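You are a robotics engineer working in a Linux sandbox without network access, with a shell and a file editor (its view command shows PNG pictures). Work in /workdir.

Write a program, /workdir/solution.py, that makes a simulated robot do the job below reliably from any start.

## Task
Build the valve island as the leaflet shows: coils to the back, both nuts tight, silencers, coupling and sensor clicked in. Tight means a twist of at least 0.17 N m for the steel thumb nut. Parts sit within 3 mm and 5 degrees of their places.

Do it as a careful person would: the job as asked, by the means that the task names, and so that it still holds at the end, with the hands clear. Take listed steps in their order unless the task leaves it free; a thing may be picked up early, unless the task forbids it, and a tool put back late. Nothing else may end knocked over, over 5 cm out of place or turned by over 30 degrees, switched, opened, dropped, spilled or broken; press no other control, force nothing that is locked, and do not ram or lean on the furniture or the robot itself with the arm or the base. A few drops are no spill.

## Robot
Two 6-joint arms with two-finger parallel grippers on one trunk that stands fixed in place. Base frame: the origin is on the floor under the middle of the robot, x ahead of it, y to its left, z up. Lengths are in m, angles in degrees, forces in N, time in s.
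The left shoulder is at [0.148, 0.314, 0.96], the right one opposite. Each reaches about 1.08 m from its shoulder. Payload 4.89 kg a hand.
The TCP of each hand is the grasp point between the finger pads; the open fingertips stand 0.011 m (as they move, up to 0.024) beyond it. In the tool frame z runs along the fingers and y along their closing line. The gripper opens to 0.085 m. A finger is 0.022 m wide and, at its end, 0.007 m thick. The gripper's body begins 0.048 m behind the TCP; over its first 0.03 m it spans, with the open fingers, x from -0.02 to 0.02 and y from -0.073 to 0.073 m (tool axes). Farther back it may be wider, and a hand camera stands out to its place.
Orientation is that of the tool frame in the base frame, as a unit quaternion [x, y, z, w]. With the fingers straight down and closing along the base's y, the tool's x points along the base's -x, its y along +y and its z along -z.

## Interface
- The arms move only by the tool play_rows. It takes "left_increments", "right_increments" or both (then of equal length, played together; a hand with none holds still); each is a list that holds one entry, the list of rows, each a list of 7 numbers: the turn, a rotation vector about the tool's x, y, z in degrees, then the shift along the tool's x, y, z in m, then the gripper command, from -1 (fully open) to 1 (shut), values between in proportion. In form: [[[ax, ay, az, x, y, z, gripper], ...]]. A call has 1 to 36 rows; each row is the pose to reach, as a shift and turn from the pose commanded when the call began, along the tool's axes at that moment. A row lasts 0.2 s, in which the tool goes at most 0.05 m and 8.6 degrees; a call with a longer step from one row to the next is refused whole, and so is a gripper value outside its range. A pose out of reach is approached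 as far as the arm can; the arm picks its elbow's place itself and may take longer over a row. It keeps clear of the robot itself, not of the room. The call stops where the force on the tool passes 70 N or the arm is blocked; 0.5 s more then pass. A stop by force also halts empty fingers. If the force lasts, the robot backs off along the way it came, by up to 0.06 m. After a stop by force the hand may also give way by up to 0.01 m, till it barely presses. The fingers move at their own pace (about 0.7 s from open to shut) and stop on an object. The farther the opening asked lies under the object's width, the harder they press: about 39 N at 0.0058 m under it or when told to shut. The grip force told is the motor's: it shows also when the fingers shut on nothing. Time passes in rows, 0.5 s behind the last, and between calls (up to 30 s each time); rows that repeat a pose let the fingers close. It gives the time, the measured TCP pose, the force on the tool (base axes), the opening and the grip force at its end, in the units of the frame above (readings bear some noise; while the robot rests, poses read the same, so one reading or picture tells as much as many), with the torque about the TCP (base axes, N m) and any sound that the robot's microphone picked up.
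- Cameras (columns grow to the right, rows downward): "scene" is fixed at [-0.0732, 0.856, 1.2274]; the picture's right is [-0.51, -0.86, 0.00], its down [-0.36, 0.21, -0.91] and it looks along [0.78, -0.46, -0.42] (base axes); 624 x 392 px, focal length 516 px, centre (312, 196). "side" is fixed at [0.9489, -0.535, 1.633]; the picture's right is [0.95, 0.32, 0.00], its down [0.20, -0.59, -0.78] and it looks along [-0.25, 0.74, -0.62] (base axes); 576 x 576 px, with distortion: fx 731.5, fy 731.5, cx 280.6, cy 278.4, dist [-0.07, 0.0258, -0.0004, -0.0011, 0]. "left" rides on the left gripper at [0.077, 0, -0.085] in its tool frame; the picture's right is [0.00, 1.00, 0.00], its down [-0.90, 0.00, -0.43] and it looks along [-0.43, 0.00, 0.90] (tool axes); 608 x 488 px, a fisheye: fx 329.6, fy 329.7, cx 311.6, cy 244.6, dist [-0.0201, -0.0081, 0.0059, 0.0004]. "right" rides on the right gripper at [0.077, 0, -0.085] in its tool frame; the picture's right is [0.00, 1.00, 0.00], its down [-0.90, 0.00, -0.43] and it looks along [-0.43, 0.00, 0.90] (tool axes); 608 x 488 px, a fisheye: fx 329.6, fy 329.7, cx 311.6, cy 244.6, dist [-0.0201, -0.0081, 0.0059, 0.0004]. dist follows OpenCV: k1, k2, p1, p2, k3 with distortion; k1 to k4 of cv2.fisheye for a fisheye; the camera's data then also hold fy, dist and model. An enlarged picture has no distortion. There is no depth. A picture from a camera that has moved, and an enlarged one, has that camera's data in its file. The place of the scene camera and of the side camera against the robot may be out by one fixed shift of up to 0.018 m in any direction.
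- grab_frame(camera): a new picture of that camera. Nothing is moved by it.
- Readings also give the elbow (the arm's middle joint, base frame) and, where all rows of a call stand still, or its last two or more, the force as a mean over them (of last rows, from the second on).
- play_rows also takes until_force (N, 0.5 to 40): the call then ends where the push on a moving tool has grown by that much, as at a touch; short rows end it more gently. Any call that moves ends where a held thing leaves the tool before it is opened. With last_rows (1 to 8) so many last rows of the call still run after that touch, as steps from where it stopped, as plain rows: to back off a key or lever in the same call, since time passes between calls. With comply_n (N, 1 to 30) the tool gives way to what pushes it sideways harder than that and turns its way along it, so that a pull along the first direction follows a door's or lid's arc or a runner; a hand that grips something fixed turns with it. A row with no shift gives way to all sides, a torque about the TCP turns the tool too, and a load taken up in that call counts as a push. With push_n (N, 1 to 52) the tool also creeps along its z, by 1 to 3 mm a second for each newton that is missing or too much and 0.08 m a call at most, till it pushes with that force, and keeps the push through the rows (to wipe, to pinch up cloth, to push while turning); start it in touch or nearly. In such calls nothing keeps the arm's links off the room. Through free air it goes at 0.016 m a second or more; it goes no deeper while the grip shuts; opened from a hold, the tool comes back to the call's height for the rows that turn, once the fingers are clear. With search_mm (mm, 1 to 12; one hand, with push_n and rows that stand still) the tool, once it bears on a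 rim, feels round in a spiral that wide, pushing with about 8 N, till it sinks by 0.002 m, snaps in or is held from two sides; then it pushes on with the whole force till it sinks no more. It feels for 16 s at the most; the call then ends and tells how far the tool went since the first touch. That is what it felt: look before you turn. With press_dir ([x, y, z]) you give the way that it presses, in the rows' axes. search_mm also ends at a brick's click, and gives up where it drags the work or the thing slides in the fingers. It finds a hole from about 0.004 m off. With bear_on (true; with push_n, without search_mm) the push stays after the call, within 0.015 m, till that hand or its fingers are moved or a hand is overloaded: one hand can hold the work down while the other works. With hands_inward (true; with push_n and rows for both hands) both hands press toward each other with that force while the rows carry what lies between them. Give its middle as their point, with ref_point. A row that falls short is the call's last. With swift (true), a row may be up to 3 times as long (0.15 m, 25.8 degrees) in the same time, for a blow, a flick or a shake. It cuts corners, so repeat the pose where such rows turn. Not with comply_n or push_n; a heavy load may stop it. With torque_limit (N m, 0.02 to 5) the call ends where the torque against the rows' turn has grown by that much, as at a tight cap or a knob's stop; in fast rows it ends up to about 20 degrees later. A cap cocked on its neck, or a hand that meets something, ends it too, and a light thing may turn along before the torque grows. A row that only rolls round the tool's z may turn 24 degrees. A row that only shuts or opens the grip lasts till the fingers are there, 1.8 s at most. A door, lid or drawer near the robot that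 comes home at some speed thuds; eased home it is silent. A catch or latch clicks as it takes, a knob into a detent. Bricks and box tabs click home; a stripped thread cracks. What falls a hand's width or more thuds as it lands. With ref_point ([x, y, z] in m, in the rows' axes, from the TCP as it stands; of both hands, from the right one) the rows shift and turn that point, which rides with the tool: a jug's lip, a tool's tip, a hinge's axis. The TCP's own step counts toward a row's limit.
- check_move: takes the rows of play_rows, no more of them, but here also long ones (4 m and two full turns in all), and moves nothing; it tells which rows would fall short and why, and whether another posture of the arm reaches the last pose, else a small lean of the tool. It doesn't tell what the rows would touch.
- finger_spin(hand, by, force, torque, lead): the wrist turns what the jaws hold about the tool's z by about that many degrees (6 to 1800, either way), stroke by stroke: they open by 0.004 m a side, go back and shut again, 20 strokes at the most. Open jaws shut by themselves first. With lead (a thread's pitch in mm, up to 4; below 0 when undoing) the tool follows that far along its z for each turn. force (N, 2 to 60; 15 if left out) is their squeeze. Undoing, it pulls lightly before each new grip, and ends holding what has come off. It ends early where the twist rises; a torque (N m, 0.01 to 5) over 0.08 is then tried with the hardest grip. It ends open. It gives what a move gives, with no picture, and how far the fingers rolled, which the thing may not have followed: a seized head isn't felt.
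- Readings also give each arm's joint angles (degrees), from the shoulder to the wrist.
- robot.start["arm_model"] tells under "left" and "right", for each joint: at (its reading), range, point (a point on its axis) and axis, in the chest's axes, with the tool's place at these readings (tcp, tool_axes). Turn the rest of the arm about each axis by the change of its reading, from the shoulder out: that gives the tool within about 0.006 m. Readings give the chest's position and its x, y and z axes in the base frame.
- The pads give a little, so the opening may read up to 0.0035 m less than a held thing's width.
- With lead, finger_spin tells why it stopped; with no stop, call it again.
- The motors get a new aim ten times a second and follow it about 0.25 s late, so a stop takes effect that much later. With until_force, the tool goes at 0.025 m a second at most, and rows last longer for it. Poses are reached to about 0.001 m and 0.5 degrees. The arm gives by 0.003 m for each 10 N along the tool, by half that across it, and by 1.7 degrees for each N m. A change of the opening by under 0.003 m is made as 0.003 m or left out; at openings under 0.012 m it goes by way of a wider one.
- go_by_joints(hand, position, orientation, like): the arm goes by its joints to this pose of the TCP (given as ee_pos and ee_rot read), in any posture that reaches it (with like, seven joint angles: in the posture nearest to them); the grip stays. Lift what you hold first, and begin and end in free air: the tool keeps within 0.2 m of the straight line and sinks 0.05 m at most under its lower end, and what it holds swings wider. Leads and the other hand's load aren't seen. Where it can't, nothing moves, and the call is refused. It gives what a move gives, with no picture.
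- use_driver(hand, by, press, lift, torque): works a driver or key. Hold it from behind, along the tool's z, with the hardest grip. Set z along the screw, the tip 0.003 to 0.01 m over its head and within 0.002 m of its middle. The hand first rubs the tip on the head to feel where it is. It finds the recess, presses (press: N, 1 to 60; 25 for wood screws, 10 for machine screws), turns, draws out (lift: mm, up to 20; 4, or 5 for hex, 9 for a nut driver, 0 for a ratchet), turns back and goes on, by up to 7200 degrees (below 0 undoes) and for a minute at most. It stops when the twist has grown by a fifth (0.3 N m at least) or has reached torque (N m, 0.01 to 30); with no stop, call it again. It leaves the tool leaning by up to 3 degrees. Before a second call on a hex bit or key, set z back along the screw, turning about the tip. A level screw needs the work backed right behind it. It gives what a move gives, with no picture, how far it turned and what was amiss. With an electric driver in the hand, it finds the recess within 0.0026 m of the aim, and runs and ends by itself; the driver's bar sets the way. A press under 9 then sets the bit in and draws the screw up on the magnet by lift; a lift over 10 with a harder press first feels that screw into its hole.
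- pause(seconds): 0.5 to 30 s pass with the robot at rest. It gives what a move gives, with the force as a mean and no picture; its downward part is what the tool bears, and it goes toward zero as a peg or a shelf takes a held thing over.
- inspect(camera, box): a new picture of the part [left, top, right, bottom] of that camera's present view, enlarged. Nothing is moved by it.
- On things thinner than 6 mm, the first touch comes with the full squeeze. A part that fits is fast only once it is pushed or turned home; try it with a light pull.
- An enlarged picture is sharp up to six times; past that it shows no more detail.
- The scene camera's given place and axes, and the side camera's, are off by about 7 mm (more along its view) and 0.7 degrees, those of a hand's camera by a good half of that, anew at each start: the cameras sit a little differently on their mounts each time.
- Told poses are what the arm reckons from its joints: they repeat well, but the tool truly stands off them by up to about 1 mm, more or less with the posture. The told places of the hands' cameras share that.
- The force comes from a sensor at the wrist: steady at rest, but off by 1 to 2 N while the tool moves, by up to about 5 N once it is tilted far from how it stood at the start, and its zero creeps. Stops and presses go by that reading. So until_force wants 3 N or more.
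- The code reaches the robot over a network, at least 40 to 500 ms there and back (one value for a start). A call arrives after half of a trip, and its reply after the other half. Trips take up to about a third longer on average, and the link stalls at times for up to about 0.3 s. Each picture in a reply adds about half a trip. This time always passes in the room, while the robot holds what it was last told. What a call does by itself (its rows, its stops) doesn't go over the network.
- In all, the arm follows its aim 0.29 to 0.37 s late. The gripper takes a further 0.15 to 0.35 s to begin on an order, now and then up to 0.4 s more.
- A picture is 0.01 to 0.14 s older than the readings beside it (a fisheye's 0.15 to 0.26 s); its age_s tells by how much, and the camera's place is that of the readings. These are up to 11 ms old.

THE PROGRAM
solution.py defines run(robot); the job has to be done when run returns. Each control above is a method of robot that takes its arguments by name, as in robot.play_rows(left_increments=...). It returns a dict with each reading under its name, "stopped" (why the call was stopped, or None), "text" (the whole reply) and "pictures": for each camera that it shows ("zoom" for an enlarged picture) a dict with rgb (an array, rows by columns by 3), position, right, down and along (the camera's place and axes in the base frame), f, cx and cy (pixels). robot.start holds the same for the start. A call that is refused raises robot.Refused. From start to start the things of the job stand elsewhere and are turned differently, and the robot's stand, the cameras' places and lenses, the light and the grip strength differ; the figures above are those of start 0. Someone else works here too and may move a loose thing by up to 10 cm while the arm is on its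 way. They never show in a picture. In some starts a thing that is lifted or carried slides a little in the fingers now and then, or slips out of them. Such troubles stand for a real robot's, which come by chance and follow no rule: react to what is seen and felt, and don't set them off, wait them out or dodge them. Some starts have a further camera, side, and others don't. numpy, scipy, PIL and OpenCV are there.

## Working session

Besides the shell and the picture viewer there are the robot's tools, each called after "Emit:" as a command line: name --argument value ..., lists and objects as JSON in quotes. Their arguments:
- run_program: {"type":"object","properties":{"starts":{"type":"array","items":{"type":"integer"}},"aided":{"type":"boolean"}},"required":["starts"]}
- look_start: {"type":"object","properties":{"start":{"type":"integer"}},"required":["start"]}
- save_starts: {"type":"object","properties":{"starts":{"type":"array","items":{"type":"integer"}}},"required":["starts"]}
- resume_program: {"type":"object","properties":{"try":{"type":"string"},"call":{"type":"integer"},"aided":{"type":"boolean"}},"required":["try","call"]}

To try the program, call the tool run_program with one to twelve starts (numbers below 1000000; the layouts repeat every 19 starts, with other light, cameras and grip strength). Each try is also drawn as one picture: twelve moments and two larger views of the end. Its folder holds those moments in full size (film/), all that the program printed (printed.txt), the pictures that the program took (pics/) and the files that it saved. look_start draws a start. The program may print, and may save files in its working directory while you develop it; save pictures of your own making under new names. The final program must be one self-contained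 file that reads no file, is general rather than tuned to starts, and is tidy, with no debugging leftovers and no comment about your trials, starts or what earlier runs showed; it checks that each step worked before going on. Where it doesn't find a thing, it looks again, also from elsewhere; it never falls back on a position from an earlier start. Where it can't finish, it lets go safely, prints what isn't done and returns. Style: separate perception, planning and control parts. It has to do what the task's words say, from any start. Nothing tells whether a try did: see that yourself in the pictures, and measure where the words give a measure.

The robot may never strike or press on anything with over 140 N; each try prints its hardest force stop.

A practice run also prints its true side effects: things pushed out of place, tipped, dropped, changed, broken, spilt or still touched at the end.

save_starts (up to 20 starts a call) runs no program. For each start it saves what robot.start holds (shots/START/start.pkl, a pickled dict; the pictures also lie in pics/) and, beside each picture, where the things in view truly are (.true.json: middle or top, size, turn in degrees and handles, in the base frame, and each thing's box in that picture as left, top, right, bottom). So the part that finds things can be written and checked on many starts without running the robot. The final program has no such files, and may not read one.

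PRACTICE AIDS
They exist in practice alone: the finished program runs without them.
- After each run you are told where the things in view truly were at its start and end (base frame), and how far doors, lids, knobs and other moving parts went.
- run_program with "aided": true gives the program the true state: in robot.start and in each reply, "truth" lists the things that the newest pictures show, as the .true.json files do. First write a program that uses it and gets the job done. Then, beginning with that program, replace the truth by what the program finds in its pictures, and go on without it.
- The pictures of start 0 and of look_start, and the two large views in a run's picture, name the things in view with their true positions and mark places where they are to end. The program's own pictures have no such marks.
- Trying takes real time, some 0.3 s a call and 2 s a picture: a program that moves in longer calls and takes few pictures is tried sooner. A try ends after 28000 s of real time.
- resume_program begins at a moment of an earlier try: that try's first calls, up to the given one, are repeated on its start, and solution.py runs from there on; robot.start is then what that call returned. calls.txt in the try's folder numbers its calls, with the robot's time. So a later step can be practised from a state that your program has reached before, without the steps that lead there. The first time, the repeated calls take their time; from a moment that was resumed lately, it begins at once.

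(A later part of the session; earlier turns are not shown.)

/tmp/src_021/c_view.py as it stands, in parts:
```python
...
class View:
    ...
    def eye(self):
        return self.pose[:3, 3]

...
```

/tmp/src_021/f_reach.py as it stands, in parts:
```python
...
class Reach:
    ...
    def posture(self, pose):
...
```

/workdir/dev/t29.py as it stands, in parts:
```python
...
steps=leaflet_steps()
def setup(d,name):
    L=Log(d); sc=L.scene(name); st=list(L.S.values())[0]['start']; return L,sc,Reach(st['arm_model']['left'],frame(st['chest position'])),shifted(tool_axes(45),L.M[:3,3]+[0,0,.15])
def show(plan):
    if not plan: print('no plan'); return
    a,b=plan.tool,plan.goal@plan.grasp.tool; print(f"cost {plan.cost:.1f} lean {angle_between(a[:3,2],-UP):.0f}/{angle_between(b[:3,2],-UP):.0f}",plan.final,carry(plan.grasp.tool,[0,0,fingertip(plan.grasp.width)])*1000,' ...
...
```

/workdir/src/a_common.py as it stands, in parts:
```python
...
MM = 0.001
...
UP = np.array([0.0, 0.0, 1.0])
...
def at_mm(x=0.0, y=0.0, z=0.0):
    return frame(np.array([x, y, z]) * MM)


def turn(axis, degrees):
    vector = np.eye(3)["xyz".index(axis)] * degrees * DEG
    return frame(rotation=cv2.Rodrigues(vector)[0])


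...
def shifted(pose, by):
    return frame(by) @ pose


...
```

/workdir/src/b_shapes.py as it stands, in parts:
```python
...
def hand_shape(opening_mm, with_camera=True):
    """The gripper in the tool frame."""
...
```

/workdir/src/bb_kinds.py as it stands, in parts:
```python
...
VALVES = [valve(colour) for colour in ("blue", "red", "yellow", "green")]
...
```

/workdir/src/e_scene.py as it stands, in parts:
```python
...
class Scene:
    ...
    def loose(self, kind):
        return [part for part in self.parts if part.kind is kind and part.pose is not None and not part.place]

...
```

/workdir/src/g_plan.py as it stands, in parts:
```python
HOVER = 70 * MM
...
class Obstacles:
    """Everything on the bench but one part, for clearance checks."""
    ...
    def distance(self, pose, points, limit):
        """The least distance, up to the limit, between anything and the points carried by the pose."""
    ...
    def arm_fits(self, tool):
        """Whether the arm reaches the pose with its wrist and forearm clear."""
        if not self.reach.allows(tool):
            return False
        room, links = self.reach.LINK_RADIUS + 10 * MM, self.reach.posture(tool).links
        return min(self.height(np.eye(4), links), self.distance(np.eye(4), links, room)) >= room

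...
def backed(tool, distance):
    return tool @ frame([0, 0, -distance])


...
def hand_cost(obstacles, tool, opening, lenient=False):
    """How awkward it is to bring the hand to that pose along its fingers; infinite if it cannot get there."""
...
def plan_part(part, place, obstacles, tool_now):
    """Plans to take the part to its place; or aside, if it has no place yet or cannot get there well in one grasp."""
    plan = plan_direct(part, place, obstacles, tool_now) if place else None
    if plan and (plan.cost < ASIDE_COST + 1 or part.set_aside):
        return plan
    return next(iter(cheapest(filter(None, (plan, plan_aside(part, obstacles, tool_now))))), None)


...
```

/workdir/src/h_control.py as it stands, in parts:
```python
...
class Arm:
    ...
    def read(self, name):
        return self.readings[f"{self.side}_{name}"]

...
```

```bash
cd /workdir && cat src/h_control.py; cat dev/t42.py
```

```text
# ======================================================================================
# Control
# ======================================================================================

ROW_SECONDS = 0.2
ROW_LIMITS = (0.048, 8.4)
MAX_ROWS = 36


def ask(robot, control, **arguments):
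    try:
        return getattr(robot, control)(**arguments)
    except robot.Refused as refusal:
        raise Trouble(f"the robot refused: {refusal}") from refusal


def enlarge(robot, name, whole, points, margin):
    """An enlarged picture of the part of a camera's whole view that holds the points."""
    uv, size = whole.project(points), np.array(whole.rgb.shape[1::-1])
    half = np.clip(np.ptp(uv, axis=0).max() / 2 + margin, 50, 0.44 * size.min())
    middle = np.clip((uv.max(0) + uv.min(0)) / 2, half, size - half)
    corners = [int(round(c)) for c in (*(middle - half), *(middle + half))]
    return ask(robot, "inspect", camera=name, box=corners)["pictures"]["zoom"]


class RoomCamera:
    """A camera that is fixed in the room."""

    def __init__(self, robot, name):
        self.robot, self.name = robot, name
        picture = robot.start["pictures"][name]
        self.camera = Camera(told_camera_pose(picture))
        self.first_view = View(picture, self.camera, np.eye(4))

    def zoom(self, points, carrier, margin=15):
        return View(enlarge(self.robot, self.name, self.first_view, points, margin), self.camera, carrier)


class Arm:
    """One arm with its gripper and camera."""

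    def __init__(self, robot, side):
        self.robot, self.side, self.readings = robot, side, robot.start
        chest = frame(robot.start["chest position"], np.transpose(robot.start["chest axes"]))
        self.reach = Reach(robot.start["arm_model"][side], chest)
        self.asked_opening = FULL_OPENING
        self.commanded, self.confirmations = self.pose, 0
        self.sounds = []
        self.lens = robot.start["pictures"].get(side) or ask(robot, "grab_frame", camera=side)["pictures"][side]
        self.told_mount = inverse(self.pose) @ told_camera_pose(self.lens)
        self.camera = Camera(self.told_mount)

    def read(self, name):
        return self.readings[f"{self.side}_{name}"]

    @property
    def pose(self):
        return frame(self.read("ee_pos"), Rotation.from_quat(self.read("ee_rot")).as_matrix())

    @property
    def opening(self):
        return self.read("opening")

    def view_of(self, picture):
        """The camera's axes are told with more digits than the tool's, so the tool's turn is taken from them."""
        axes = told_camera_pose(picture) @ inverse(self.told_mount)
        return View(picture, self.camera, frame(self.pose[:3, 3], axes[:3, :3]), self.opening)

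    def look(self):
        return self.view_of(ask(self.robot, "grab_frame", camera=self.side)["pictures"][self.side])

    def zoom(self, points, margin=25):
        return self.view_of(enlarge(self.robot, self.side, View(self.lens, self.camera, self.pose), points, margin))

    def note(self, reply, commanded=None):
        """Takes in a reply. Without a commanded pose, the arm has chosen by itself where to stop."""
        self.readings = reply
        self.sounds.append(str(reply.get("heard", "")))
        if commanded is None or reply["stopped"]:
            self.commanded, self.confirmations = self.pose, 0
        else:
            self.commanded = commanded
        return reply["stopped"]

    def play(self, poses, **options):
        """Runs one row for each pose. Returns why the arm stopped early, or None."""
        grip = float(np.clip(1 - 2 * self.asked_opening / FULL_OPENING, -1, 1))
        for first in range(0, len(poses), MAX_ROWS):
            batch = poses[first:first + MAX_ROWS]
            steps = [inverse(self.commanded) @ pose for pose in batch]
            rows = [[*map(float, rotvec(step) / DEG), *map(float, step[:3, 3]), grip] for step in steps]
            reply = ask(self.robot, "play_rows", **{f"{self.side}_increments": [rows]}, **options)
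            if self.note(reply, None if "push_n" in options else batch[-1]):
                return reply["stopped"]
        return None

    def glide(self, start, goal, speed):
        """Poses, one for each row, that ease from start to goal."""
        distance, angle = gap(start, goal)
        angle = max(angle, abs(self.reach.posture(goal).roll - self.reach.posture(start).roll))
        count = int(max(distance / (speed * ROW_SECONDS), angle / 7.5)) + 2
        steps = np.minimum(np.minimum(np.arange(1, count + 1), np.arange(count, 0, -1)), 2)
        return [self.reach.between(start, goal, share) for share in np.cumsum(steps) / steps.sum()]

    def move(self, *goals, speed=0.2):
        """Goes through the goals in free air, on straight lines, and comes to rest."""
        poses = [self.commanded]
        for goal in goals:
            poses += self.glide(poses[-1], goal, speed) + [goal]
        self.follow(poses[1:])

    def follow(self, poses):
        """Runs through closely spaced poses in free air, and comes to rest."""
        rows = []
        for a, b in zip([self.commanded, *poses], [*poses, poses[-1]]):
            count = 1 + int(np.max(np.divide(gap(a, b), ROW_LIMITS)))
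            rows += [blend(a, b, (i + 1) / count) for i in range(count)]
        stopped = self.play(rows)
        if stopped:
            raise Trouble(stopped)
        # Each move ends a little off at random, so the commanded pose is known best from several of them.
        self.confirmations = 1 if gap(self.commanded, self.pose)[0] > 1.5 * MM else min(self.confirmations + 1, 6)
        self.commanded = blend(self.commanded, self.pose, 1 / self.confirmations)

    def feel(self, goal, force, gently=12 * MM):
        """Goes straight to the goal, slowly over the last stretch, and stops at a touch. Tells whether it stopped."""
        length = max(gap(self.commanded, goal)[0], 0.1 * MM)
        left = np.r_[np.arange(length - 5 * MM, gently, -5 * MM),
                     np.arange(min(length, gently) - 1.5 * MM, 0, -1.5 * MM)]
        poses = [blend(goal, self.commanded, rest / length) for rest in left]
        return bool(self.play(poses + [goal] * 2, until_force=force))

    def press_down(self, force, drag=(0, 0, 0), **options):
        """Pushes straight down with the force, and meanwhile moves sideways by the drag."""
        shares = np.r_[np.zeros(5), np.linspace(0, 1, 3 + int(np.linalg.norm(drag) / (2 * MM)))]
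        poses = [shifted(self.commanded, np.multiply(drag, share)) for share in shares]
        self.play(poses, push_n=force, press_dir=[*map(float, -self.commanded[2, :3])], **options)

    def set_opening(self, opening):
        self.asked_opening = opening
        self.play([self.commanded] * 3)

    def spin(self, turns, torque, pitch):
        """Screws down what lies between the fingers. Returns the turns made and whether the torque was reached."""
        angle = float(np.clip(360 * turns, 6, 1800))
        reply = ask(self.robot, "finger_spin", hand=self.side, by=angle, torque=torque, lead=pitch / MM)
        stopped = self.note(reply)
        self.asked_opening = self.opening
        return reply.get("fingers rolled", 0) / 360, "rose to the torque" in (stopped or "")
exec(open('/workdir/dev/t29.py').read().split('if __name__')[0])
L,sc,reach,now=setup('runs/026_start7610','blue valve'); part=sc.loose(VALVES[0])[0]
for r in (90,-90):
  part.pose=at_mm(734,289.7,730.6)@turn('z',-158.3)@turn('y',r); ob=Obstacles(sc,reach,part); p=plan_part(part,steps[4],ob,now); show(p)
  t=p.goal@p.grasp.tool
  for a in (0,1.5,-1.5,4,-4):
    u=t@turn('y',a); q=reach.posture(u); print(a,hand_cost(ob,u,.085,True),ob.height(u,HAND_CAMERA.corners)*1000,ob.height(u,hand_shape(85).corners)*1000,(ob.height(np.eye(4),q.links)-.07)*1000,q.roll,q.bend)
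```

```bash
cd /workdir && cat > dev/t43.py <<'EOF'
exec(open('/workdir/dev/t29.py').read().split('if __name__')[0])
L,sc,reach,now=setup('runs/026_start7610','blue valve'); part=sc.loose(VALVES[0])[0]
for r in (90,-90):
  part.pose=at_mm(734,289.7,730.6)@turn('z',-158.3)@turn('y',r); ob=Obstacles(sc,reach,part); p=plan_part(part,steps[4],ob,now); show(p)
  t=p.goal@p.grasp.tool
  for a in (0,1.5,-1.5,4,-4):
    u=shifted(t@turn('y',a),UP*2*MM); q=reach.posture(u); h=hand_shape(85)
    qb=reach.posture(backed(u,HOVER))
    print(a,hand_cost(ob,u,.085,True),ob.arm_fits(u),ob.arm_fits(backed(u,HOVER)),'links',ob.distance(np.eye(4),q.links,.2),ob.distance(np.eye(4),qb.links,.2),'hand',ob.distance(u,h.skin,.05),[ob.distance(backed(u,d),h.skin,.05) for d in (.015,.035,.07)],qb.roll,qb.bend)
EOF
python3 dev/t43.py; grep -n "TROUBLE\|plan \|in hand" runs/026_start7610/dbg.txt | tail -40
```

```text
cost 16.5 lean 40/50 False [ 1.86  9.3  17.94] goal [ 150.7 -140.   -34. ] yaw -90.00 tilt 0.00
0 0.009912996671089745 True True links 0.07390017484666007 0.1205536277043594 hand 0.0050760241474918 [np.float64(0.014717838292789878), np.float64(0.01734009208158774), np.float64(0.009471266071608914)] 21.94244602405081 51.57079252725563
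1.5 0.009255558877682635 True True links 0.07182756634391317 0.1130372017278746 hand 0.0024455264423101173 [np.float64(0.011783245991874422), np.float64(0.014849887362040402), np.float64(0.0057085479096716345)] 21.167065576903155 49.74225581660733
-1.5 0.010584653904893201 True True links 0.07616353516626366 0.1281812573464636 hand 0.007698917434423094 [np.float64(0.017638218157659105), np.float64(0.020210288354143797), np.float64(0.013270764440001182)] 22.71242405904934 53.34921955633703
4 inf False True links 0.06885013971481045 0.10077089977489956 hand -0.0019506367439440508 [np.float64(0.006866142040443084), np.float64(0.012035636388915413), np.float64(0.0008060227101164062)] 19.863211421736196 46.56926760668478
-4 0.011732996536028094 True True links 0.08030868994839954 0.13400331671005025 hand 0.012048628048076566 [np.float64(0.022468503604961516), np.float64(0.025482752924930598), np.float64(0.019477711930887865)] 23.983273691318857 56.21305816405187
cost 8.6 lean 10/10 False [-6.15 -4.92 16.9 ] goal [ 172.19 -119.03  -23.1 ] yaw 135.00 tilt 90.00
0 4.586018329299686e-07 True True links 0.18745451418054704 0.2 hand 0.027374766631427645 [np.float64(0.03383360518794267), np.float64(0.04302849537927897), 0.05] 0.15793206422813455 77.47267350442809
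1.5 4.462900443204806e-07 True True links 0.18700678809135618 0.2 hand 0.027518198712383507 [np.float64(0.033590473210201165), np.float64(0.04254263906575928), 0.05] 0.1554393908812699 75.52914487375436
-1.5 4.7070010080636016e-07 True True links 0.1879493845285252 0.2 hand 0.027241512031342126 [np.float64(0.034080572835577236), np.float64(0.04351985183922766), 0.05] 0.16037968959460613 79.37814925356878
4 4.2538037329474035e-07 True True links 0.18636721577520518 0.2 hand 0.027778878997622564 [np.float64(0.03319451849625222), np.float64(0.04174654498315277), 0.05] 0.15119221075883615 72.20016464653087
-4 4.903013247734137e-07 True True links 0.18887688977693526 0.2 hand 0.02704299239198274 [np.float64(0.03449996803356503), np.float64(0.04434960870741034), 0.05] 0.16435105061384547 82.4735158063989
15:TROUBLE hook 
18:plan cost 2.0 w62 lean 0 [ 0.3   0.   19.13] True
21:TROUBLE stopped in row 5 (left hand): the held thing left the tool; the commanded pose is now the measured one 
25:plan cost 2.0 w62 lean 1 [ 0.    0.   18.98] True
29:TROUBLE hook 
32:plan cost 2.0 w62 lean 0 [ 0.    0.   18.96] True
36:in hand 0.74 s0.74 c0.99 [-0.06 -0.04 -0.33] [ 0.2  -0.3  -0.31]  base s1.00 seen 0.17
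41:plan cost 0.6 w22 lean 12 [ 0.    4.27 26.23] True
45:in hand 0.80 s0.80 c0.99 [-0.6  0.   0.1] [-0.14 -0.32 -0.02]  base s0.97 seen 0.18
50:plan cost 0.3 w22 lean 5 [ 0.    1.64 25.39] True
53:TROUBLE the fingers did not close on the gasket as planned 
56:plan cost 0.4 w22 lean 4 [ 0.    4.27 26.23] True
60:in hand 0.82 s0.82 c0.98 [ 0.71 -0.06 -0.59] [-0.28 -0.02 -0.57]  base s1.00 seen 0.16
66:plan cost 2.0 w62 lean 11 [ 0.    0.   19.16] True
70:in hand 0.85 s0.85 c1.00 [-0.28 -0.02  0.8 ] [-0.2   1.58 -0.09]  base s1.00 seen 0.12
74:plan cost 6.3 w18 lean 10 [-14.51   0.    26.39] False
78:in hand 0.74 s0.74 c0.93 [ 1.47 -0.4  -0.82] [-0.28 -0.01 -0.  ]  base s0.00 seen 0.00
82:plan cost 0.9 w21 lean 9 [ 0.   -4.32 41.48] True
86:TROUBLE hook 
90:TROUBLE the blue valve is not where it was seen 
93:plan cost 16.6 w80 lean 45 [ 7.37  9.3  26.87] False
97:in hand 0.88 s0.88 c0.96 [-0.56 -0.03  0.69] [0.21 1.25 0.47]  base s1.00 seen 0.01
98:TROUBLE the blue valve has slid too far in the fingers 
101:in hand 0.77 s0.77 c0.96 [-0.02  0.02  0.18] [-0.4  -0.17 -0.21]  base s0.00 seen 0.00
103:plan cost 16.9 w80 lean 45 [ 7.37  9.3  26.87] False
107:in hand 0.87 s0.87 c0.96 [-0.07 -0.18 -0.25] [0.34 1.42 0.33]  base s0.00 seen 0.01
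108:TROUBLE the blue valve has slid too far in the fingers 
111:in hand 0.80 s0.80 c0.97 [ 0.41  0.06 -0.19] [-0.27  0.4  -0.19]  base s0.00 seen 0.00
114:plan cost 16.9 w80 lean 45 [ 7.37  9.3  26.87] False
118:in hand 0.82 s0.82 c0.95 [-0.05 -0.17  0.24] [0.34 1.3  0.19]  base s0.00 seen 0.01
119:TROUBLE the blue valve has slid too far in the fingers 
122:in hand 0.80 s0.80 c0.96 [-0.51  0.07  0.01] [-0.5  -1.98 -0.47]  base s0.00 seen 0.00
125:plan cost 16.9 w80 lean 45 [ 7.37  9.3  26.87] False
129:in hand 0.88 s0.88 c0.97 [ 0.4  -0.18 -0.61] [0.45 1.58 0.28]  base s0.00 seen 0.01
130:TROUBLE the blue valve has slid too far in the fingers 
133:in hand 0.78 s0.78 c0.96 [-0.01 -0.06 -0.08] [-0.37 -0.34 -0.47]  base s0.00 seen 0.00
135:plan cost 16.9 w80 lean 45 [ 7.37  9.3  26.87] False
139:in hand 0.85 s0.85 c0.96 [ 0.19 -0.11  0.12] [0.26 1.38 0.42]  base s0.50 seen 0.01
140:TROUBLE the blue valve has slid too far in the fingers 
143:in hand 0.80 s0.80 c0.96 [-0.53  0.05  0.03] [-0.51 -1.99 -0.52]  base s0.00 seen 0.00
```

```bash
cd /workdir && grep -n "" runs/026_start7616/dbg.txt | sed -n '/green/,$p' | cut -c1-220 | head -70; ls runs/026_start7616 | grep -E "k3[6-9]|k4[0-3]" | tr '\n' ' '
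```

```text
106:recheck green valve 0.55 seen 3.5 (np.float64(0.0010363912870544796), np.float64(0.12842128497604996))
107:search hold-down bar True 0.76 [-276.    62.9   -2.8] yaw 78.1 tilt 88.3
108:close green valve 0.77 s0.77 c0.95 [482.2 694.1 719.7] yaw 84.5 tilt 0.7 moved [-0.72  0.67  0.22] 
109:plan cost 12.1 w80 lean 1 [ 0.    9.3  27.51] False
110:shut 80.6 37.6 [-0.9, -0.7, -0.1] [-0.22  0.1  -0.01]
111:carry [78, 78, 78, 78, 78, 71, 50, 50, 50]
112:DROPPED green valve [-313.4 -126.6   16. ] yaw 45.0 tilt 0.0
113:TROUBLE hook 
114:recheck hold-down bar 0.01 seen 2.2 (np.float64(0.010026465708163824), np.float64(2.0091461375478876))
115:search green valve False 0.77 [-298.7 -139.7  -35.1] yaw 45.2 tilt 0.2
116:search hold-down bar True 0.61 [-333.7   76.2  -35.6] yaw -115.2 tilt 0.7
117:== blue valve  call 264 t 735 cpu 301 rss 330
118:close blue valve 0.71 s0.71 c0.98 [862.8 347.4 719.8] yaw -166.6 tilt 1.2 moved [-1.76 -0.02  0.17] 
119:plan cost 0.5 w21 lean 11 [ 0.    4.32 41.48] True
120:shut 22.1 37.7 [-0.7, 0.6, -0.1] [-0.5   0.21  0.06]
121:carry [50, 50, 50, 50, 57, 57, 50, 50, 50, 50, 50, 64, 64, 64]
122:DROPPED blue valve [74.  56.6 25.5] yaw -71.6 tilt 4.6
123:TROUBLE hook 
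124:search blue valve False 0.24 [ 65.6  88.7 -23.8] yaw 131.6 tilt 0.1
125:search blue valve True 0.77 [ 47.9 105.4 -23.5] yaw 122.4 tilt 90.0
126:close blue valve 0.94 s0.94 c0.98 [793.2 547.7 731.7] yaw 125.5 tilt 90.0 moved [0.21 0.25 1.01] 
127:plan cost 8.4 w34 lean 10 [-17.59  -2.9   16.9 ] False
128:shut 33.9 38.1 [0.2, 0.0, -0.5] [-0.   -0.22  0.23]
129:carry [50, 50, 50, 50, 50, 50, 50, 50]
130:   still 0.70 slid 0.71
131:in hand 0.70 s0.70 c0.97 [-0.19  0.04  0.6 ] [ 0.18 -0.19 -0.07]  base s0.00 seen 0.00
132:   #299 play_rows {'until_force': 4} -> r 9: TOUCH; the commanded pose now lies on the row's line, as far alon {}
133:close blue valve 0.81 s0.81 c0.97 [885.7 343.9 731.9] yaw 106.2 tilt 91.2 moved [-0.84  0.79  0.51] 
134:plan cost 16.7 w80 lean 41 [-7.72  9.3  25.98] False
135:shut 80.6 37.4 [0.6, 0.5, -0.9] [-0.45  0.16  0.28]
136:carry [51, 52, 52, 68, 93, 91, 77, 51, 50, 50, 50, 50, 50, 50, 51, 70, 98, 100, 86, 51, 51, 51]
137:   still 0.70 slid 0.71
138:in hand 0.70 s0.70 c0.97 [ 0.86 -0.02 -1.05] [-0.17  0.07 -0.49]  base s0.00 seen 0.00
139:   #317 play_rows {'until_force': 4} -> r 9: TOUCH; the commanded pose now lies on the row's line, as far alon {}
140:close blue valve 0.78 s0.78 c0.98 [466.9 700.3 719.6] yaw -135.5 tilt 1.1 moved [-0.13  1.16 -1.52] 
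141:plan cost 0.5 w21 lean 11 [ 0.    4.32 41.48] True
142:shut 22.1 37.7 [0.5, -0.8, -0.7] [-0.07  0.1  -0.41]
143:carry [50, 50, 50, 50, 50, 50, 50, 50, 64, 64, 64]
144:   still 0.73 slid 0.72
145:in hand 0.73 s0.73 c0.95 [ 0.16 -0.06  0.56] [0.13 0.01 0.33]  base s1.00 seen 0.08
146:down [ 0.13  0.64 -0.39] [-0.9, -0.4, 4.1]
147:placed 0.77 [-0.02 -0.11 -0.72] [-0.7  -1.42  0.11] 
148:== red valve  call 339 t 974 cpu 389 rss 330
149:close red valve 0.74 s0.74 c0.95 [489.7 584.1 719.7] yaw -122.5 tilt 1.2 moved [ 1.1   0.15 -0.25] 
150:plan cost 0.5 w21 lean 9 [ 0.   -4.14 40.49] True
151:shut 22.1 38.0 [-0.4, 0.0, -0.2] [-0.43  0.28 -0.21]
152:carry [50, 50, 57, 57, 57, 57, 64, 64, 64]
153:   still 0.78 slid 0.78
154:in hand 0.78 s0.78 c0.91 [-0.16 -0.14  0.09] [ 0.39 -0.6   0.44]  base s1.00 seen 0.01
155:   #354 play_rows {'until_force': 6} -> r 12: TOUCH; the commanded pose now lies on the row's line, as far alo {}
156:down [ 0.59 -0.03  0.05] [0.0, 0.4, 0.4]
157:placed 0.82 [ 0.04  0.02 -0.19] [-1.07 -0.06  0.07] 
158:== yellow valve  call 359 t 1016 cpu 396 rss 330
159:close yellow valve 0.69 s0.69 c0.89 [717.9 297.6 720.8] yaw 123.0 tilt 1.1 moved [-0.12 -0.21 -0.02] 
160:plan cost 0.8 w21 lean 9 [ 0.   -4.14 40.49] True
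161:shut 22.1 37.9 [0.5, -0.4, -0.5] [-0.63 -0.37  0.28]
162:carry [51, 50, 50, 50, 50, 50, 50, 50, 50, 50, 50, 64, 64, 64, 57, 64, 65, 65]
163:   still 0.65 slid 0.72
164:in hand 0.72 s0.72 c0.93 [-0.88 -0.01  2.48] [ 0.05 -2.76  0.3 ]  base s0.96 seen 0.11
165:   #375 play_rows {'until_force': 6} -> r 13: TOUCH; the commanded pose now lies on the row's line, as far alo {}
166:down [ 0.49 -0.02 -0.54] [0.1, 0.7, 0.2]
167:placed 0.72 [ 0.52 -0.53 -0.3 ] [-1.19  0.17  0.42] 
168:== green valve  call 380 t 1062 cpu 402 rss 330
169:close green valve 0.89 s0.89 c0.97 [375.1 621.4 719.1] yaw -0.4 tilt 0.4 moved [ 0.03 -0.   -0.05] 
170:plan cost 0.4 w21 lean 10 [ 0.    4.32 41.48] True
171:shut 22.1 37.5 [-0.1, -0.9, 0.4] [-0.45  0.36 -0.45]
172:carry [50, 50, 50, 50, 50, 50, 50, 57, 57, 50, 50, 50, 57, 64, 64]
173:   still 0.08 slid 0.24
174:in hand 0.08 s0.21 c0.26 [0.91 0.11 0.45] [-0.12  2.35  0.36]  base s1.00 seen 0.10
175:   #396 play_rows {'until_force': 6} -> r 2: TOUCH; the commanded pose now lies on the row's line, as far alon {}
```

```bash
cd /workdir && cat src/d_find.py | sed -n 200,320p; cat src/e_scene.py
```

```text
        return max(fits, key=lambda fit: fit.rating)

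    still = best(2 * MM, 0.5 * MM, (-2, 0, 2), (1, 0.7, 0.7, 1, 1.5, 1))
    slid = best(14 * MM, MM, range(-30, 31, 3), (3, 0.7, 3, 1, 5, 1))
    dbg("   still", f"{still.rating:.2f} slid {slid.rating:.2f}")
    return slid if slid.rating > still.rating + 0.06 and slid.support > 0.5 else still


def with_hexagon(kind, pose, views, covers):
    """The pose of a fitting, turned about its axis as its hexagon is."""
    def merit(turned):
        return share_of(edge_scores(view, kind.detailed, turned, NO_SHIFT, 0.3 * MM, covers) for view in views)[0]

    return max((pose @ turn("z", angle) for angle in range(-30, 30, 2)), key=merit)


def support_gap(shape, pose, manifold, known):
    """How far a thing floats above what would bear it; below zero if it is sunk into it.

    A port bears what stands in it. The leaflet bears nothing.
    """
    x, y, z = (inverse(manifold) @ pose)[:3, 3] / MM
    if -STEM < z < -1 and pose[2, 2] > 0.95 and any(np.hypot(x - px, y - py) < 2.5 for px, py, _ in PORTS.values()):
        return 0.0
    points = carry(pose, shape.skin)
    distances = [(other.distance(carry(inverse(place), points)).min(), other) for other, place in known]
    return min(points[:, 2].min() - manifold[2, 3] - BENCH * MM,
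               *(distance for distance, other in distances if other is not LEAFLET or distance < -5 * MM))


def lies_well(shape, pose, manifold, known):
    """Whether a thing can lie there: on the bench or on something known, and not inside it."""
    x, y, _ = carry(inverse(manifold) @ pose, shape.centre) / MM
    on_worktop = WORKTOP[0] < x < WORKTOP[1] and WORKTOP[2] < y < WORKTOP[3]
    return on_worktop and abs(support_gap(shape, pose, manifold, known)) < 5 * MM


def tumbled_guesses(kind, point, top, known):
    """Poses of a part that lies askew near the point: a swarm of them is bred for agreement with its colours."""
    points, normals, colours = kind.shape.swatches
    points, rng = points - kind.shape.centre, np.random.default_rng(0)
    layers = [{name: top.unexplained(view, name, known) @ np.float32([1, -0.3]) for name in set(colours)}
              for view in top.views]

    def merits(turns, centres):
        world, agreeing, facing = points @ turns.transpose(0, 2, 1) + centres[:, None], 0, 0
        for view, layer in zip(top.views, layers):
            uv = view.project(world)
            weights = np.maximum(np.sum(normals @ turns.transpose(0, 2, 1) * unit(view.eye - world), 2), 0)
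            for name, likeness in layer.items():
                agreeing += (sample(likeness, uv[:, colours == name]) * weights[:, colours == name]).sum(1)
            facing += weights.sum(1)
        return agreeing / np.maximum(facing, 1)

    turns, centres = Rotation.random(3000, rng).as_matrix(), point + rng.normal(0, kind.shape.radius / 6, (3000, 3))
    for survivors, spread in ((60, 1.0), (40, 0.6), (20, 0.35), (12, 0.2), (12, 0.1)):
        ranked, best = np.argsort(-merits(turns, centres))[:400], []
        for i in ranked:
            if len(best) < survivors and all(np.sum(turns[i] * turns[j]) < 1 + 2 * np.cos(20 * DEG) for j in best):
                best.append(i)
        parents = np.r_[best, np.resize(best, 1500)]
        noise = rng.normal(0, spread, (len(parents), 6)) * (np.arange(len(parents)) >= len(best))[:, None]
        turns = Rotation.from_rotvec(noise[:, :3] * 10 * DEG).as_matrix() @ turns[parents]
        centres = centres[parents] + noise[:, 3:] * 5 * MM
    return [frame(centre, axes) @ frame(-kind.shape.centre) for axes, centre in zip(turns[:len(best)], centres)]


def resting_fits(kind, rests, top, floors, known, count):
    """Fits of parts that lie in the given ways at any of the heights (MM)."""
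    for rest in rests:
        middle, size = kind.patch(rest)
        heights = [round(floor + middle[2] / MM) // 4 * 4 * MM for floor in floors]
        for patch in top.patches(kind.colour, size, heights, known, count + 2):
            for way in (rest, kind.rests[0]) if kind.shape.is_round and rest[2, 2] < 0.9 else (rest,):
                guesses = [patch @ spin @ frame(-kind.patch(way)[0]) @ way for spin in kind.doubts(way)]
                yield fit_part(kind, guesses, top.views, known)


def tumbled_fits(kind, top, floors, known, count):
    """Fits of parts that lean on something, at any angle."""
    heights = np.arange(min(floors) + 4, max(floors) + 30, 8) * MM
    for patch in top.patches(kind.colour, np.full(2, kind.patch(kind.rests[0])[1].min()), heights, known, count + 1):
        yield fit_part(kind, tumbled_guesses(kind, patch[:3, 3], top, known), top.views, known, reach=6 * MM)


def island_fits(kind, top, floors, known, count):
    """Fits of pale parts that lie on the manifold or its valves, where only their edges tell them from the ground.

    A nut would not stay there on its rim.
    """
    if kind.colour != "pale" or max(floors) < BENCH / 2:
        return
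    ground = carry(inverse(top.manifold), np.vstack([carry(pose, shape.skin) for shape, pose in known]))
    spots, hits = top.grid[ABOVE_MANIFOLD.distance(top.grid + UP * MM) < 0], []
    for strip in np.unique(spots[:, 0] // 0.04):
        cells = spots[spots[:, 0] // 0.04 == strip]
        middle = cells.mean(0)
        below = ground[(np.abs(ground - middle) < [0.03, 0.05, 0.05]).all(1)]
        cells[:, 2] = np.max(below[:, 2] * (np.abs(cells[:, None] - below)[..., :2].max(2) < 4 * MM), 1, initial=0)
        shifts = (cells - middle) @ top.manifold[:3, :3].T
        for rest in (rest for rest in kind.rests if kind.detailed or abs(rest[2, 2]) > 0.9):
            for yaw in range(0, 360, 20 if abs(rest[2, 2]) < 0.9 else 360):
                pose = top.manifold @ frame(middle) @ turn("z", yaw) @ rest
                merit = share_of(edge_scores(view, kind.shape, pose, shifts, top.CELL / 2) for view in top.views)
                hits.append((merit.max(), shifted(pose, shifts[merit.argmax()])))
    poses = (pose for _, pose in sorted(hits, key=lambda hit: -hit[0]))
    for pose in islice((pose for pose in poses if lies_well(kind.shape, pose, top.manifold, known)), count + 5):
        yield fit_part(kind, [pose], top.views, known, reach=4 * MM)


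def distinct(kind, fits, manifold, known):
    """The fits that make sense, best first, without doubles."""
    found = []
    for fit in sorted(fits, key=lambda fit: -fit.rating):
        centres = [carry(other.pose, kind.shape.centre) for other in found]
        is_new = all(np.linalg.norm(carry(fit.pose, kind.shape.centre) - centre) > 14 * MM for centre in centres)
        if is_new and lies_well(kind.shape, fit.pose, manifold, known):
            found.append(fit)
    return found
@dataclass(eq=False)
class Place:
    """Where a part belongs, in the manifold's frame."""
    name: str
    kind: Kind
    pose: np.ndarray
    entry: float        # how far (MM) above that it first meets its pins, stud or port
    slack: float = 2.5  # how far (MM) above that it may come to bear when it is lowered

    def seats(self, manifold):
        """The poses in which the part is rightly in this place."""
        return [manifold @ self.pose @ twin for twin in self.kind.symmetries if twin[2, 2] > 0]


@dataclass(eq=False)
class Part:
    kind: Kind
    pose: np.ndarray = None         # None while it is lost or in the hand
    place: Place = None             # set once it is built in
    last_seen: np.ndarray = None
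    set_aside: bool = False
    gap: float = 0.0                # how far it stands above its seat

    def lose(self):
        if self.pose is not None:
            self.pose, self.last_seen, self.set_aside = None, carry(self.pose, self.kind.shape.centre), False


class Scene:
    """What is known about the bench."""

    def __init__(self, manifold, leaflet):
        self.manifold, self.leaflet = manifold, leaflet
        self.leaflet_moved = False
        self.parts = [Part(kind) for kind in KINDS for _ in range(kind.count)]
        self.leads = {}         # for each kind, the fits of the last search that were too poor to count
        self.refuted = []       # kinds and spots where a close look showed no such part
        self.misses = []        # tool poses in which the fingers failed to take a part

    def things(self, without=None):
        """Pairs of shape and pose; the manifold is the first."""
        parts = [(p.kind.shape, p.pose) for p in self.parts if p.pose is not None and p is not without]
        return [(MANIFOLD, self.manifold), (FIXTURES, self.manifold), (OTHER_KIT, self.manifold),
                (LEAFLET, self.leaflet), (LEAFLET_FOOT, self.leaflet @ turn("x", LEAFLET_LEAN)), *parts]

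    def lost(self, kind):
        return [part for part in self.parts if part.kind is kind and part.pose is None]

    def loose(self, kind):
        return [part for part in self.parts if part.kind is kind and part.pose is not None and not part.place]

    def all_loose(self):
        return [part for kind in KINDS for part in self.loose(kind)]

    def fallen_on_manifold(self):
        """The loose parts that lie on the manifold or lean over it."""
        return [part for part in self.all_loose()
                if ABOVE_MANIFOLD.distance(carry(inverse(self.manifold) @ part.pose, part.kind.shape.skin)).min() < 0]

    def seat_below(self, part, place):
        """If a loose part has dropped into the place by itself: its pose once it is pushed home."""
        for seat in place.seats(self.manifold) if part.kind is place.kind else ():
            off = inverse(seat) @ part.pose
            askew = angle_between(off[:3, 2], UP) if part.kind.shape.is_round else gap(seat, part.pose)[1]
            if np.hypot(*off[:2, 3]) < 2 * MM and off[2, 3] < place.slack * MM and askew < 5:
                return seat
        return None

    def refutations(self, kind, pose):
        centre = carry(pose, kind.shape.centre)
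        return sum(other is kind and np.linalg.norm(spot - centre) < 15 * MM for other, spot in self.refuted)

    def search(self, views, bounds=WORKTOP, floors=(BENCH, BENCH + 12)):
        """Looks in the views for the lost parts: for those that plainly stand upright first, then lying in any way."""
        top = TopView(views, self.manifold, bounds)
        for thorough, least in ((False, 0.6), (True, 0.45)):
            for kind in KINDS:
                lost, known = self.lost(kind), self.things()
                if lost:
                    fits = self.candidates(kind, top, floors, known, len(lost), thorough)
                    fits = [fit for fit in fits if self.refutations(kind, fit.pose) < 2]
                    self.leads[kind] = [fit for fit in fits if 0.2 < fit.rating <= least]
                    for part, fit in zip(lost, fits):
                        if fit.rating > least:
                            part.pose, part.last_seen = kind.righted(fit.pose), None
                        dbg("search", kind.name, thorough, f"{fit.rating:.2f}", desc(inverse(self.manifold) @ fit.pose)) if fit.rating < 0.6 or len(floors) > 2 or thorough else None

    def candidates(self, kind, top, floors, known, count, thorough=True):
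        """Fits of parts of the kind, best first. The less usual ways to lie count only if they fit plainly better."""
        upright = resting_fits(kind, kind.rests[:1], top, floors, known, count + 3 * thorough)
        found = distinct(kind, upright, self.manifold, known)
        for fits in (resting_fits(kind, kind.rests[1:], top, floors, known, count),
                     tumbled_fits(kind, top, floors, known, count), island_fits(kind, top, floors, known, count)):
            if thorough and sum(fit.rating > 0.75 for fit in found) < count:
                others = [replace(fit, support=0.93 * fit.support) for fit in fits]
                found = distinct(kind, found + others, self.manifold, known)
        return found

    def recheck(self, views):
        """Follows the loose parts that have shifted a little, and gives up those that are plainly gone."""
        for part in self.all_loose():
            centre = carry(part.pose, part.kind.shape.centre)
            near = [view for view in views if view.shows(centre) and view.scale(centre) > 0.9 / MM]
            if len(near) > 1:
                fit = fit_part(part.kind, [part.pose], near, self.things(part), reach=6 * MM)
                dbg("recheck", part.kind.name, f"{fit.rating:.2f} seen {fit.seen:.1f}", gap(fit.pose, part.pose)) if fit.rating < 0.6 or gap(fit.pose, part.pose)[0] > 3 * MM else None
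                if fit.rating > 0.6:
                    part.pose = fit.pose
                elif fit.seen > 1.2 and fit.rating < 0.35:
                    part.lose()

    def measure(self, part, views):
        """The fit of a part in close views. If it is a poor one, the part may lie another way up."""
        kind, others = part.kind, self.things(part)

        def floating(pose):
            return support_gap(kind.shape, pose, self.manifold, others)

        def merit(fit):
            return fit.rating * (1 - 0.5 * ramp(abs(floating(fit.pose)), 1.2 * MM, 3.7 * MM))

        def settled(pose):
            tilt = 0.3 if is_level(pose) else 3
            start = shifted(pose, -UP * floating(pose))
            return refine(kind.shape, start, views, (6, 6, 0.05, tilt, tilt, 5), covers=others)

        fits = [fit_part(kind, [part.pose], views, others, reach=6 * MM)]
        if fits[0].rating < 0.7 and views:
            placed = carry(inverse(self.manifold) @ part.pose, kind.shape.corners) / MM
            (x0, y0, floor), (x1, y1, _) = placed.min(0) - [30, 30, 0], placed.max(0) + 30
            fits += self.candidates(kind, TopView(views, self.manifold, (x0, x1, y0, y1)), [floor], others, 1)
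        fits = [max(fits, key=lambda fit: fit.rating)]
        fits += [fit_part(kind, [fits[0].pose @ move], views, others, reach=3 * MM) for move in kind.lookalikes]
        fit = max(fits, key=merit)
        if views and abs(floating(fit.pose)) > 1.2 * MM:
            fit = max(fit, settled(fit.pose), settled(part.pose), key=merit)
        fit.pose = kind.righted(with_hexagon(kind, fit.pose, views, others) if kind.detailed else fit.pose)
        return fit

    def measure_placed(self, part, views):
        """The fit of a part that its pins, stud or port keep from going sideways: seated, unless it plainly is not."""
        shape, others, shifts = part.kind.shape, self.things(part), np.outer(np.arange(-2, 16, 0.5), UP * MM)
        _, lifted = best_shift(shape, part.pose, views, shifts, 0.7 * MM, covers=others)
        seated, raised = (refine(shape, start, views, (0.6, 0.6, 2, 3, 3, 1), (1.5 * MM, MM, 0.5 * MM), covers=others)
                          for start in (part.pose, lifted))
        return raised if raised.rating > seated.rating + 0.06 else seated


def leaflet_steps():
    """The places in the order of the leaflet."""
    def port(name, kind):
        return Place(name, kind, at_mm(*PORTS[name][:2], -SEAT_DEPTH) @ turn("z", 30), SEAT_DEPTH, 7)

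    return [*(Place(f"gasket {i + 1}", GASKETS, at_mm(x), PIN_TOP) for i, x in enumerate(STATIONS)),
            *(Place(kind.name, kind, at_mm(x, 0, 4), PIN_TOP - 4) for kind, x in zip(VALVES, STATIONS)),
            port("back silencer", SILENCERS), port("front silencer", SILENCERS),
            port("sensor", SENSORS), port("coupling", COUPLINGS),
            Place("hold-down bar", BARS, at_mm(0, 0, 38), STUD_TOP - 38),
            *(Place(f"{side} nut", NUTS, at_mm(x, 0, 48), STUD_TOP - 48, 9)
              for side, x in zip(("left", "right"), STUDS))]
```

```bash
cd /workdir && sed -n 175,215p runs/026_start7616/dbg.txt | cut -c1-200; ls runs/026_start7616 | head -30; ls runs/026_start7616/pics | wc -l; sed -n 180,205p src/d_find.py
```

```text
   #396 play_rows {'until_force': 6} -> r 2: TOUCH; the commanded pose now lies on the row's line, as far alon {}
down [ 0.61  0.93 14.87] [0.8, -1.0, 0.4]
   #397 play_rows {'push_n': 10, 'search_mm': 3} ->  {'the left tool went since the first touch': [0.0019, 0.002, 0.0001]}
searched [ 1.81  2.53 15.17] [-6.0, -0.8, 6.4]
carry [75]
   still 0.08 slid 0.26
in hand 0.08 s0.21 c0.22 [ 1.9  -0.15  0.81] [ 0.08 -0.24 -0.01]  base s1.00 seen 0.06
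   #404 play_rows {'until_force': 6} -> r 4: TOUCH; the commanded pose now lies on the row's line, as far alon {}
down [ 0.1  -0.24 14.83] [0.8, -0.7, 0.1]
   #405 play_rows {'push_n': 10, 'search_mm': 3} ->  {'the left tool went since the first touch': [0.0013, 0.0023, 0.0001]}
searched [ 1.5   2.26 14.83] [-4.5, -1.1, 5.6]
carry [75]
   still 0.07 slid 0.24
in hand 0.07 s0.19 c0.22 [ 2.   -0.18  0.87] [-0.1  -0.16 -0.2 ]  base s1.00 seen 0.06
   #412 play_rows {'until_force': 6} -> r 4: TOUCH; the commanded pose now lies on the row's line, as far alon {}
down [-0.53 -0.16 14.86] [-0.5, -0.3, 0.1]
   #413 play_rows {'push_n': 10, 'search_mm': 3} ->  {'the left tool went since the first touch': [-0.0023, 0.0016, 0.0]}
searched [-2.63  1.54 14.56] [-0.5, -3.0, 4.4]
TROUBLE the green valve does not go in 
carry [85, 85, 64, 57, 50, 50, 50, 50, 50, 50]
   still 0.07 slid 0.24
in hand 0.07 s0.12 c0.39 [1.06 0.26 0.02] [ 0.06 -0.27 -0.69]  base s0.00 seen 0.00
   #420 play_rows {'until_force': 4} -> r 2: TOUCH; the commanded pose now lies on the row's line, as far alon {}
close green valve 0.70 s0.70 c0.74 [806.4 212.6 759.1] yaw -134.8 tilt 176.2 moved [ 45.75 -47.61  23.87] 
close green valve 0.85 s0.85 c0.81 [805.8 212.7 720.4] yaw 44.6 tilt 0.3 moved [ -0.57   0.12 -38.64] 
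close green valve 0.75 s0.75 c0.95 [806.1 213.8 720.6] yaw 44.7 tilt 0.5 moved [0.25 1.09 0.2 ] 
plan cost 0.7 w21 lean 10 [ 0.   -4.32 41.48] True
shut 22.1 37.7 [-1.0, 0.2, -0.7] [-0.13 -0.02  0.07]
carry [50, 50, 50, 50, 50, 50, 50, 58, 78, 78, 64]
   still 0.68 slid 0.70
in hand 0.68 s0.68 c0.88 [ 0.82 -0.04  0.77] [0.15 0.95 0.37]  base s1.00 seen 0.02
down [-0.04  0.21 -0.16] [-1.8, -0.6, 4.0]
placed 0.70 [-0.26  0.1  -0.23] [-0.8  -0.56  0.15] 
== back silencer  call 452 t 1287 cpu 449 rss 330
close silencer 0.79 s0.79 c0.96 [650.2 300.3 719.7] yaw -47.3 tilt 1.4 moved [ 0.75 -0.06 -0.27] 
plan cost 0.4 w16 lean 1 [ 0.   0.  46.2] True
shut 16.0 37.4 [0.6, -0.7, -0.5] [0.02 0.21 0.48]
carry [50, 50, 50, 50, 50, 50, 50, 50, 50]
   still 0.77 slid 0.78
in hand 0.77 s0.77 c0.90 [ 0.05 -0.35 -0.38] [0.43 0.06 0.01]  base s0.89 seen 0.18
   #467 play_rows {'until_force': 6} -> r 14: TOUCH; the commanded pose now lies on the row's line, as far alo {}
calls.txt
dbg.txt
film
film.png
k001_room.jpg
k002_close.jpg
k003_close.jpg
k004_close.jpg
k005_close.jpg
k006_hand.jpg
k007_hand.jpg
k008_placed.jpg
k009_placed.jpg
k010_close.jpg
k011_close.jpg
k012_hand.jpg
k013_hand.jpg
k014_placed.jpg
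k015_placed.jpg
k016_close.jpg
k017_close.jpg
k018_close.jpg
k019_close.jpg
k020_hand.jpg
k021_hand.jpg
k022_hand.jpg
k023_hand.jpg
k024_placed.jpg
k025_placed.jpg
k026_close.jpg
500
        if fits[-1].rating > 0.8 and len(fits) > 1:
            break
    return max(fits, key=lambda fit: fit.rating)


def fit_held(kind, expected, views, covers):
    """The part in the hand: where it is expected, unless it has plainly slid or turned between the pads.

    The first view is that of the hand's own camera.
    """
    tool = views[0].carrier
    options = dict(covers=[(views[0].hand, tool), *covers], held=True)

    def best(reach, step, tilts, spread):
        shifts = square_grid(reach, step)[:, [0, 2, 1]] @ tool[:3, :3].T
        guesses = (tool @ turn("y", tilt) @ inverse(tool) @ expected for tilt in tilts)
        hits = [best_shift(kind.shape, guess, views, shifts, step, **options) for guess in guesses]
        fits = [refine(kind.shape, pose, views, spread, (1.2 * step, 0.7 * MM, 0.5 * MM), axes=tool,
                       prior=expected if reach < 3 * MM else None, **options)
                for _, pose in sorted(hits, key=lambda hit: -hit[0])[:3]]
        return max(fits, key=lambda fit: fit.rating)

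    still = best(2 * MM, 0.5 * MM, (-2, 0, 2), (1, 0.7, 0.7, 1, 1.5, 1))
    slid = best(14 * MM, MM, range(-30, 31, 3), (3, 0.7, 3, 1, 5, 1))
    dbg("   still", f"{still.rating:.2f} slid {slid.rating:.2f}")
    return slid if slid.rating > still.rating + 0.06 and slid.support > 0.5 else still
```

```bash
cd /workdir && python3 - <<'EOF'
import glob,cv2,numpy as np
fs=sorted(glob.glob('runs/026_start7616/k*.jpg'))
print(len(fs), [f.split('/')[-1] for f in fs[95:150]])
EOF
grep -n "^3[789][0-9]\|^40[0-9]" runs/026_start7616/calls.txt | cut -c1-160 | head -40; cat dev/log.py | head -60
```

```text
161 ['k096_close.jpg', 'k097_close.jpg', 'k098_hand.jpg', 'k099_hand.jpg', 'k100_placed.jpg', 'k101_placed.jpg', 'k102_close.jpg', 'k103_close.jpg', 'k104_hand.jpg', 'k105_hand.jpg', 'k106_placed.jpg', 'k107_placed.jpg', 'k108_close.jpg', 'k109_close.jpg', 'k110_close.jpg', 'k111_close.jpg', 'k112_close.jpg', 'k113_close.jpg', 'k114_hand.jpg', 'k115_hand.jpg', 'k116_close.jpg', 'k117_close.jpg', 'k118_hand.jpg', 'k119_hand.jpg', 'k120_placed.jpg', 'k121_placed.jpg', 'k122_close.jpg', 'k123_close.jpg', 'k124_close.jpg', 'k125_close.jpg', 'k126_close.jpg', 'k127_close.jpg', 'k128_close.jpg', 'k129_close.jpg', 'k130_close.jpg', 'k131_close.jpg', 'k132_hand.jpg', 'k133_hand.jpg', 'k134_hand.jpg', 'k135_hand.jpg', 'k136_close.jpg', 'k137_close.jpg', 'k138_hand.jpg', 'k139_hand.jpg', 'k140_placed.jpg', 'k141_placed.jpg', 'k142_close.jpg', 'k143_close.jpg', 'k144_hand.jpg', 'k145_hand.jpg', 'k146_placed.jpg', 'k147_placed.jpg', 'k148_close.jpg', 'k149_close.jpg', 'k150_close.jpg']
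370:370 1046.0 s play_rows
371:371 1047.6 s play_rows
372:372 1047.7 s inspect
373:373 1048.0 s inspect
374:374 1051.8 s play_rows
375:375 1055.5 s play_rows
376:376 1057.3 s play_rows
377:377 1059.4 s play_rows
378:378 1059.5 s inspect
379:379 1061.5 s play_rows
380:380 1061.6 s inspect
381:381 1070.5 s play_rows
382:382 1073.7 s play_rows
383:383 1073.8 s inspect
384:384 1075.8 s play_rows
385:385 1075.9 s inspect
386:386 1078.3 s play_rows
387:387 1083.1 s play_rows
388:388 1084.8 s play_rows
389:389 1086.6 s play_rows
390:390 1088.3 s play_rows
391:391 1096.9 s play_rows
392:392 1098.4 s play_rows
393:393 1098.5 s inspect
394:394 1098.8 s inspect
395:395 1103.0 s play_rows
396:396 1104.0 s play_rows
397:397 1121.4 s play_rows
398:398 1123.3 s play_rows
399:399 1125.1 s play_rows
400:400 1126.7 s play_rows
401:401 1126.8 s inspect
402:402 1127.1 s inspect
403:403 1132.2 s play_rows
404:404 1133.6 s play_rows
405:405 1150.9 s play_rows
406:406 1152.9 s play_rows
407:407 1154.7 s play_rows
408:408 1156.2 s play_rows
409:409 1156.3 s inspect
import resource as _res, pickle as _pk, time as _time, sys as _sys, traceback as _tb
LOG=[]; _TXT=[]; _KEPT=[]; _SNAP={}
def dbg(*a):
    s=' '.join(str(x) for x in a); _TXT.append(s)
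    if globals().get('ECHO'): print('  |',s)
def desc(T):
    return f"{np.round(T[:3,3]*1000,1)} yaw {heading(T):.1f} tilt {angle_between(T[:3,2],UP):.1f}"
_TN={'gasket':'valve gasket','hold-down bar':'hold down bar','thumb nut':'steel thumb nut','silencer':'exhaust silencer','sensor':'pressure sensor','coupling':'supply coupling'}
def true_error(job,kind,pose):
    c=carry(pose,kind.shape.centre); ts=[t for t in (job.robot.truth or []) if t['name']==_TN.get(kind.name,kind.name)]
    if not ts: return ''
    t=min(ts,key=lambda t:np.linalg.norm(c-t['centre']))
    return f"ERR {(c-t['centre'])*1000@job.scene.manifold[:3,:3]} tyaw {t.get('yaw')} ttilt {t.get('tilt')}"
def keep(tag,views,shape,pose,covers=(),held=False):
    for v in views:
        im=np.ascontiguousarray(v.rgb[...,::-1]).copy()
        m=match_edges(v,shape,pose,0.5*MM,covers,held); sc=v.scale(carry(pose,shape.centre))
        ok=(np.abs(m.misses(pose))<max(1,.45*MM*sc))&(m.weights>0.15)
        for u,o in zip(v.project(carry(pose,m.points)),ok):
            cv2.circle(im,tuple(np.round(u*8).astype(int)),11,(255,255,0) if o else (255,0,255),-1,cv2.LINE_AA,3)
        cv2.putText(im,f'{len(LOG)-1} {tag}',(5,22),0,.8,(255,255,255),2)
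        _KEPT.append(tag); cv2.imwrite(f'k{len(_KEPT):03d}_{tag}.jpg',im,[1,88])
def _strip(r):
    r=dict(r); r['pictures']={n:{k:(x if k!='rgb' else int(np.asarray(x,np.int64).sum())) for k,x in p.items()} for n,p in (r.get('pictures') or {}).items()}
    return r
class Recorder:
    def __init__(s,robot):
        s._r=robot; s.start=robot.start; s.Refused=robot.Refused; LOG.append(('start',{},_strip(robot.start))); s.truth=robot.start.get('truth'); s.t=0
    def __getattr__(s,name):
        f=getattr(s._r,name)
        def call(**k):
            try: r=f(**k)
            except s.Refused as e:
                LOG.append((name,k,str(e))); dbg('REFUSED',name,e); raise
            LOG.append((name,k,_strip(r)))
            if r.get('truth'): s.truth=r['truth']
            s.t=r.get('time_s',s.t)
            extra={a:b for a,b in r.items() if a not in('stopped','text','pictures','truth','time_s') and not a.startswith(('right','chest','left','stopped','taken')) and 'times' not in a}
            if r.get('stopped') or extra:
                dbg(f'   #{len(LOG)-1}',name,{a:b for a,b in k.items() if 'incr' not in a and a!='press_dir'},'->',(r.get('stopped') or '').replace('stopped in row','r').replace(' (left hand)','').replace('the force on the tool changed by as much as was asked','TOUCH')[:70],extra)
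            return r
        return call
def spoil(place,attempt):
    return np.array(globals().get('SPOIL',[0,0,0]))*MM*(attempt==0)
def snapshot(job):
    a=job.arm; sc=job.scene
    return dict(call=len(LOG)-1,M=sc.manifold,L=sc.leaflet,parts=[(p.pose,p.place and p.place.name) for p in sc.parts],mount=a.camera.mount,gains=a.camera.gains,told=a.told_mount,
        asked=a.asked_opening,room=job.room_camera and (job.room_camera.camera.mount,job.room_camera.camera.gains),start={k:v for k,v in LOG[0][2].items() if k not in('pictures','truth','text')},lens={k:v for k,v in a.lens.items() if k!='rgb'})
_real_build=Fitter.build_in
def _build(job,place):
    if not globals().get('RESUME'): _SNAP[place.name]=snapshot(job)
    dbg(f'== {place.name}  call {len(LOG)-1} t {job.robot.t:.0f} cpu {_time.process_time():.0f} rss {_res.getrusage(0).ru_maxrss//1024}')
    return _real_build(job,place)
Fitter.build_in=_build
_real_run=run
def run(robot):
    np.set_printoptions(precision=2,suppress=True,linewidth=200)
    try: _real_run(Recorder(robot))
    except Exception as e: dbg(_tb.format_exc()); print('CRASH',repr(e)[:100])
    finally:
```

```bash
cd /workdir && python3 - <<'EOF'
import cv2,numpy as np
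d='runs/026_start7616/'
ims=[cv2.resize(cv2.imread(d+n),(480,480)) for n in ['k102_close.jpg','k103_close.jpg','k104_hand.jpg','k105_hand.jpg']]
import glob
fs=sorted(glob.glob(d+'k*.jpg'))
ims=[cv2.resize(cv2.imread(f),(400,400)) for f in fs[85:97]]
cv2.imwrite('/tmp/a.png',np.vstack([np.hstack(ims[i:i+4]) for i in (0,4,8)]))
EOF
```

```text
(no output)
```

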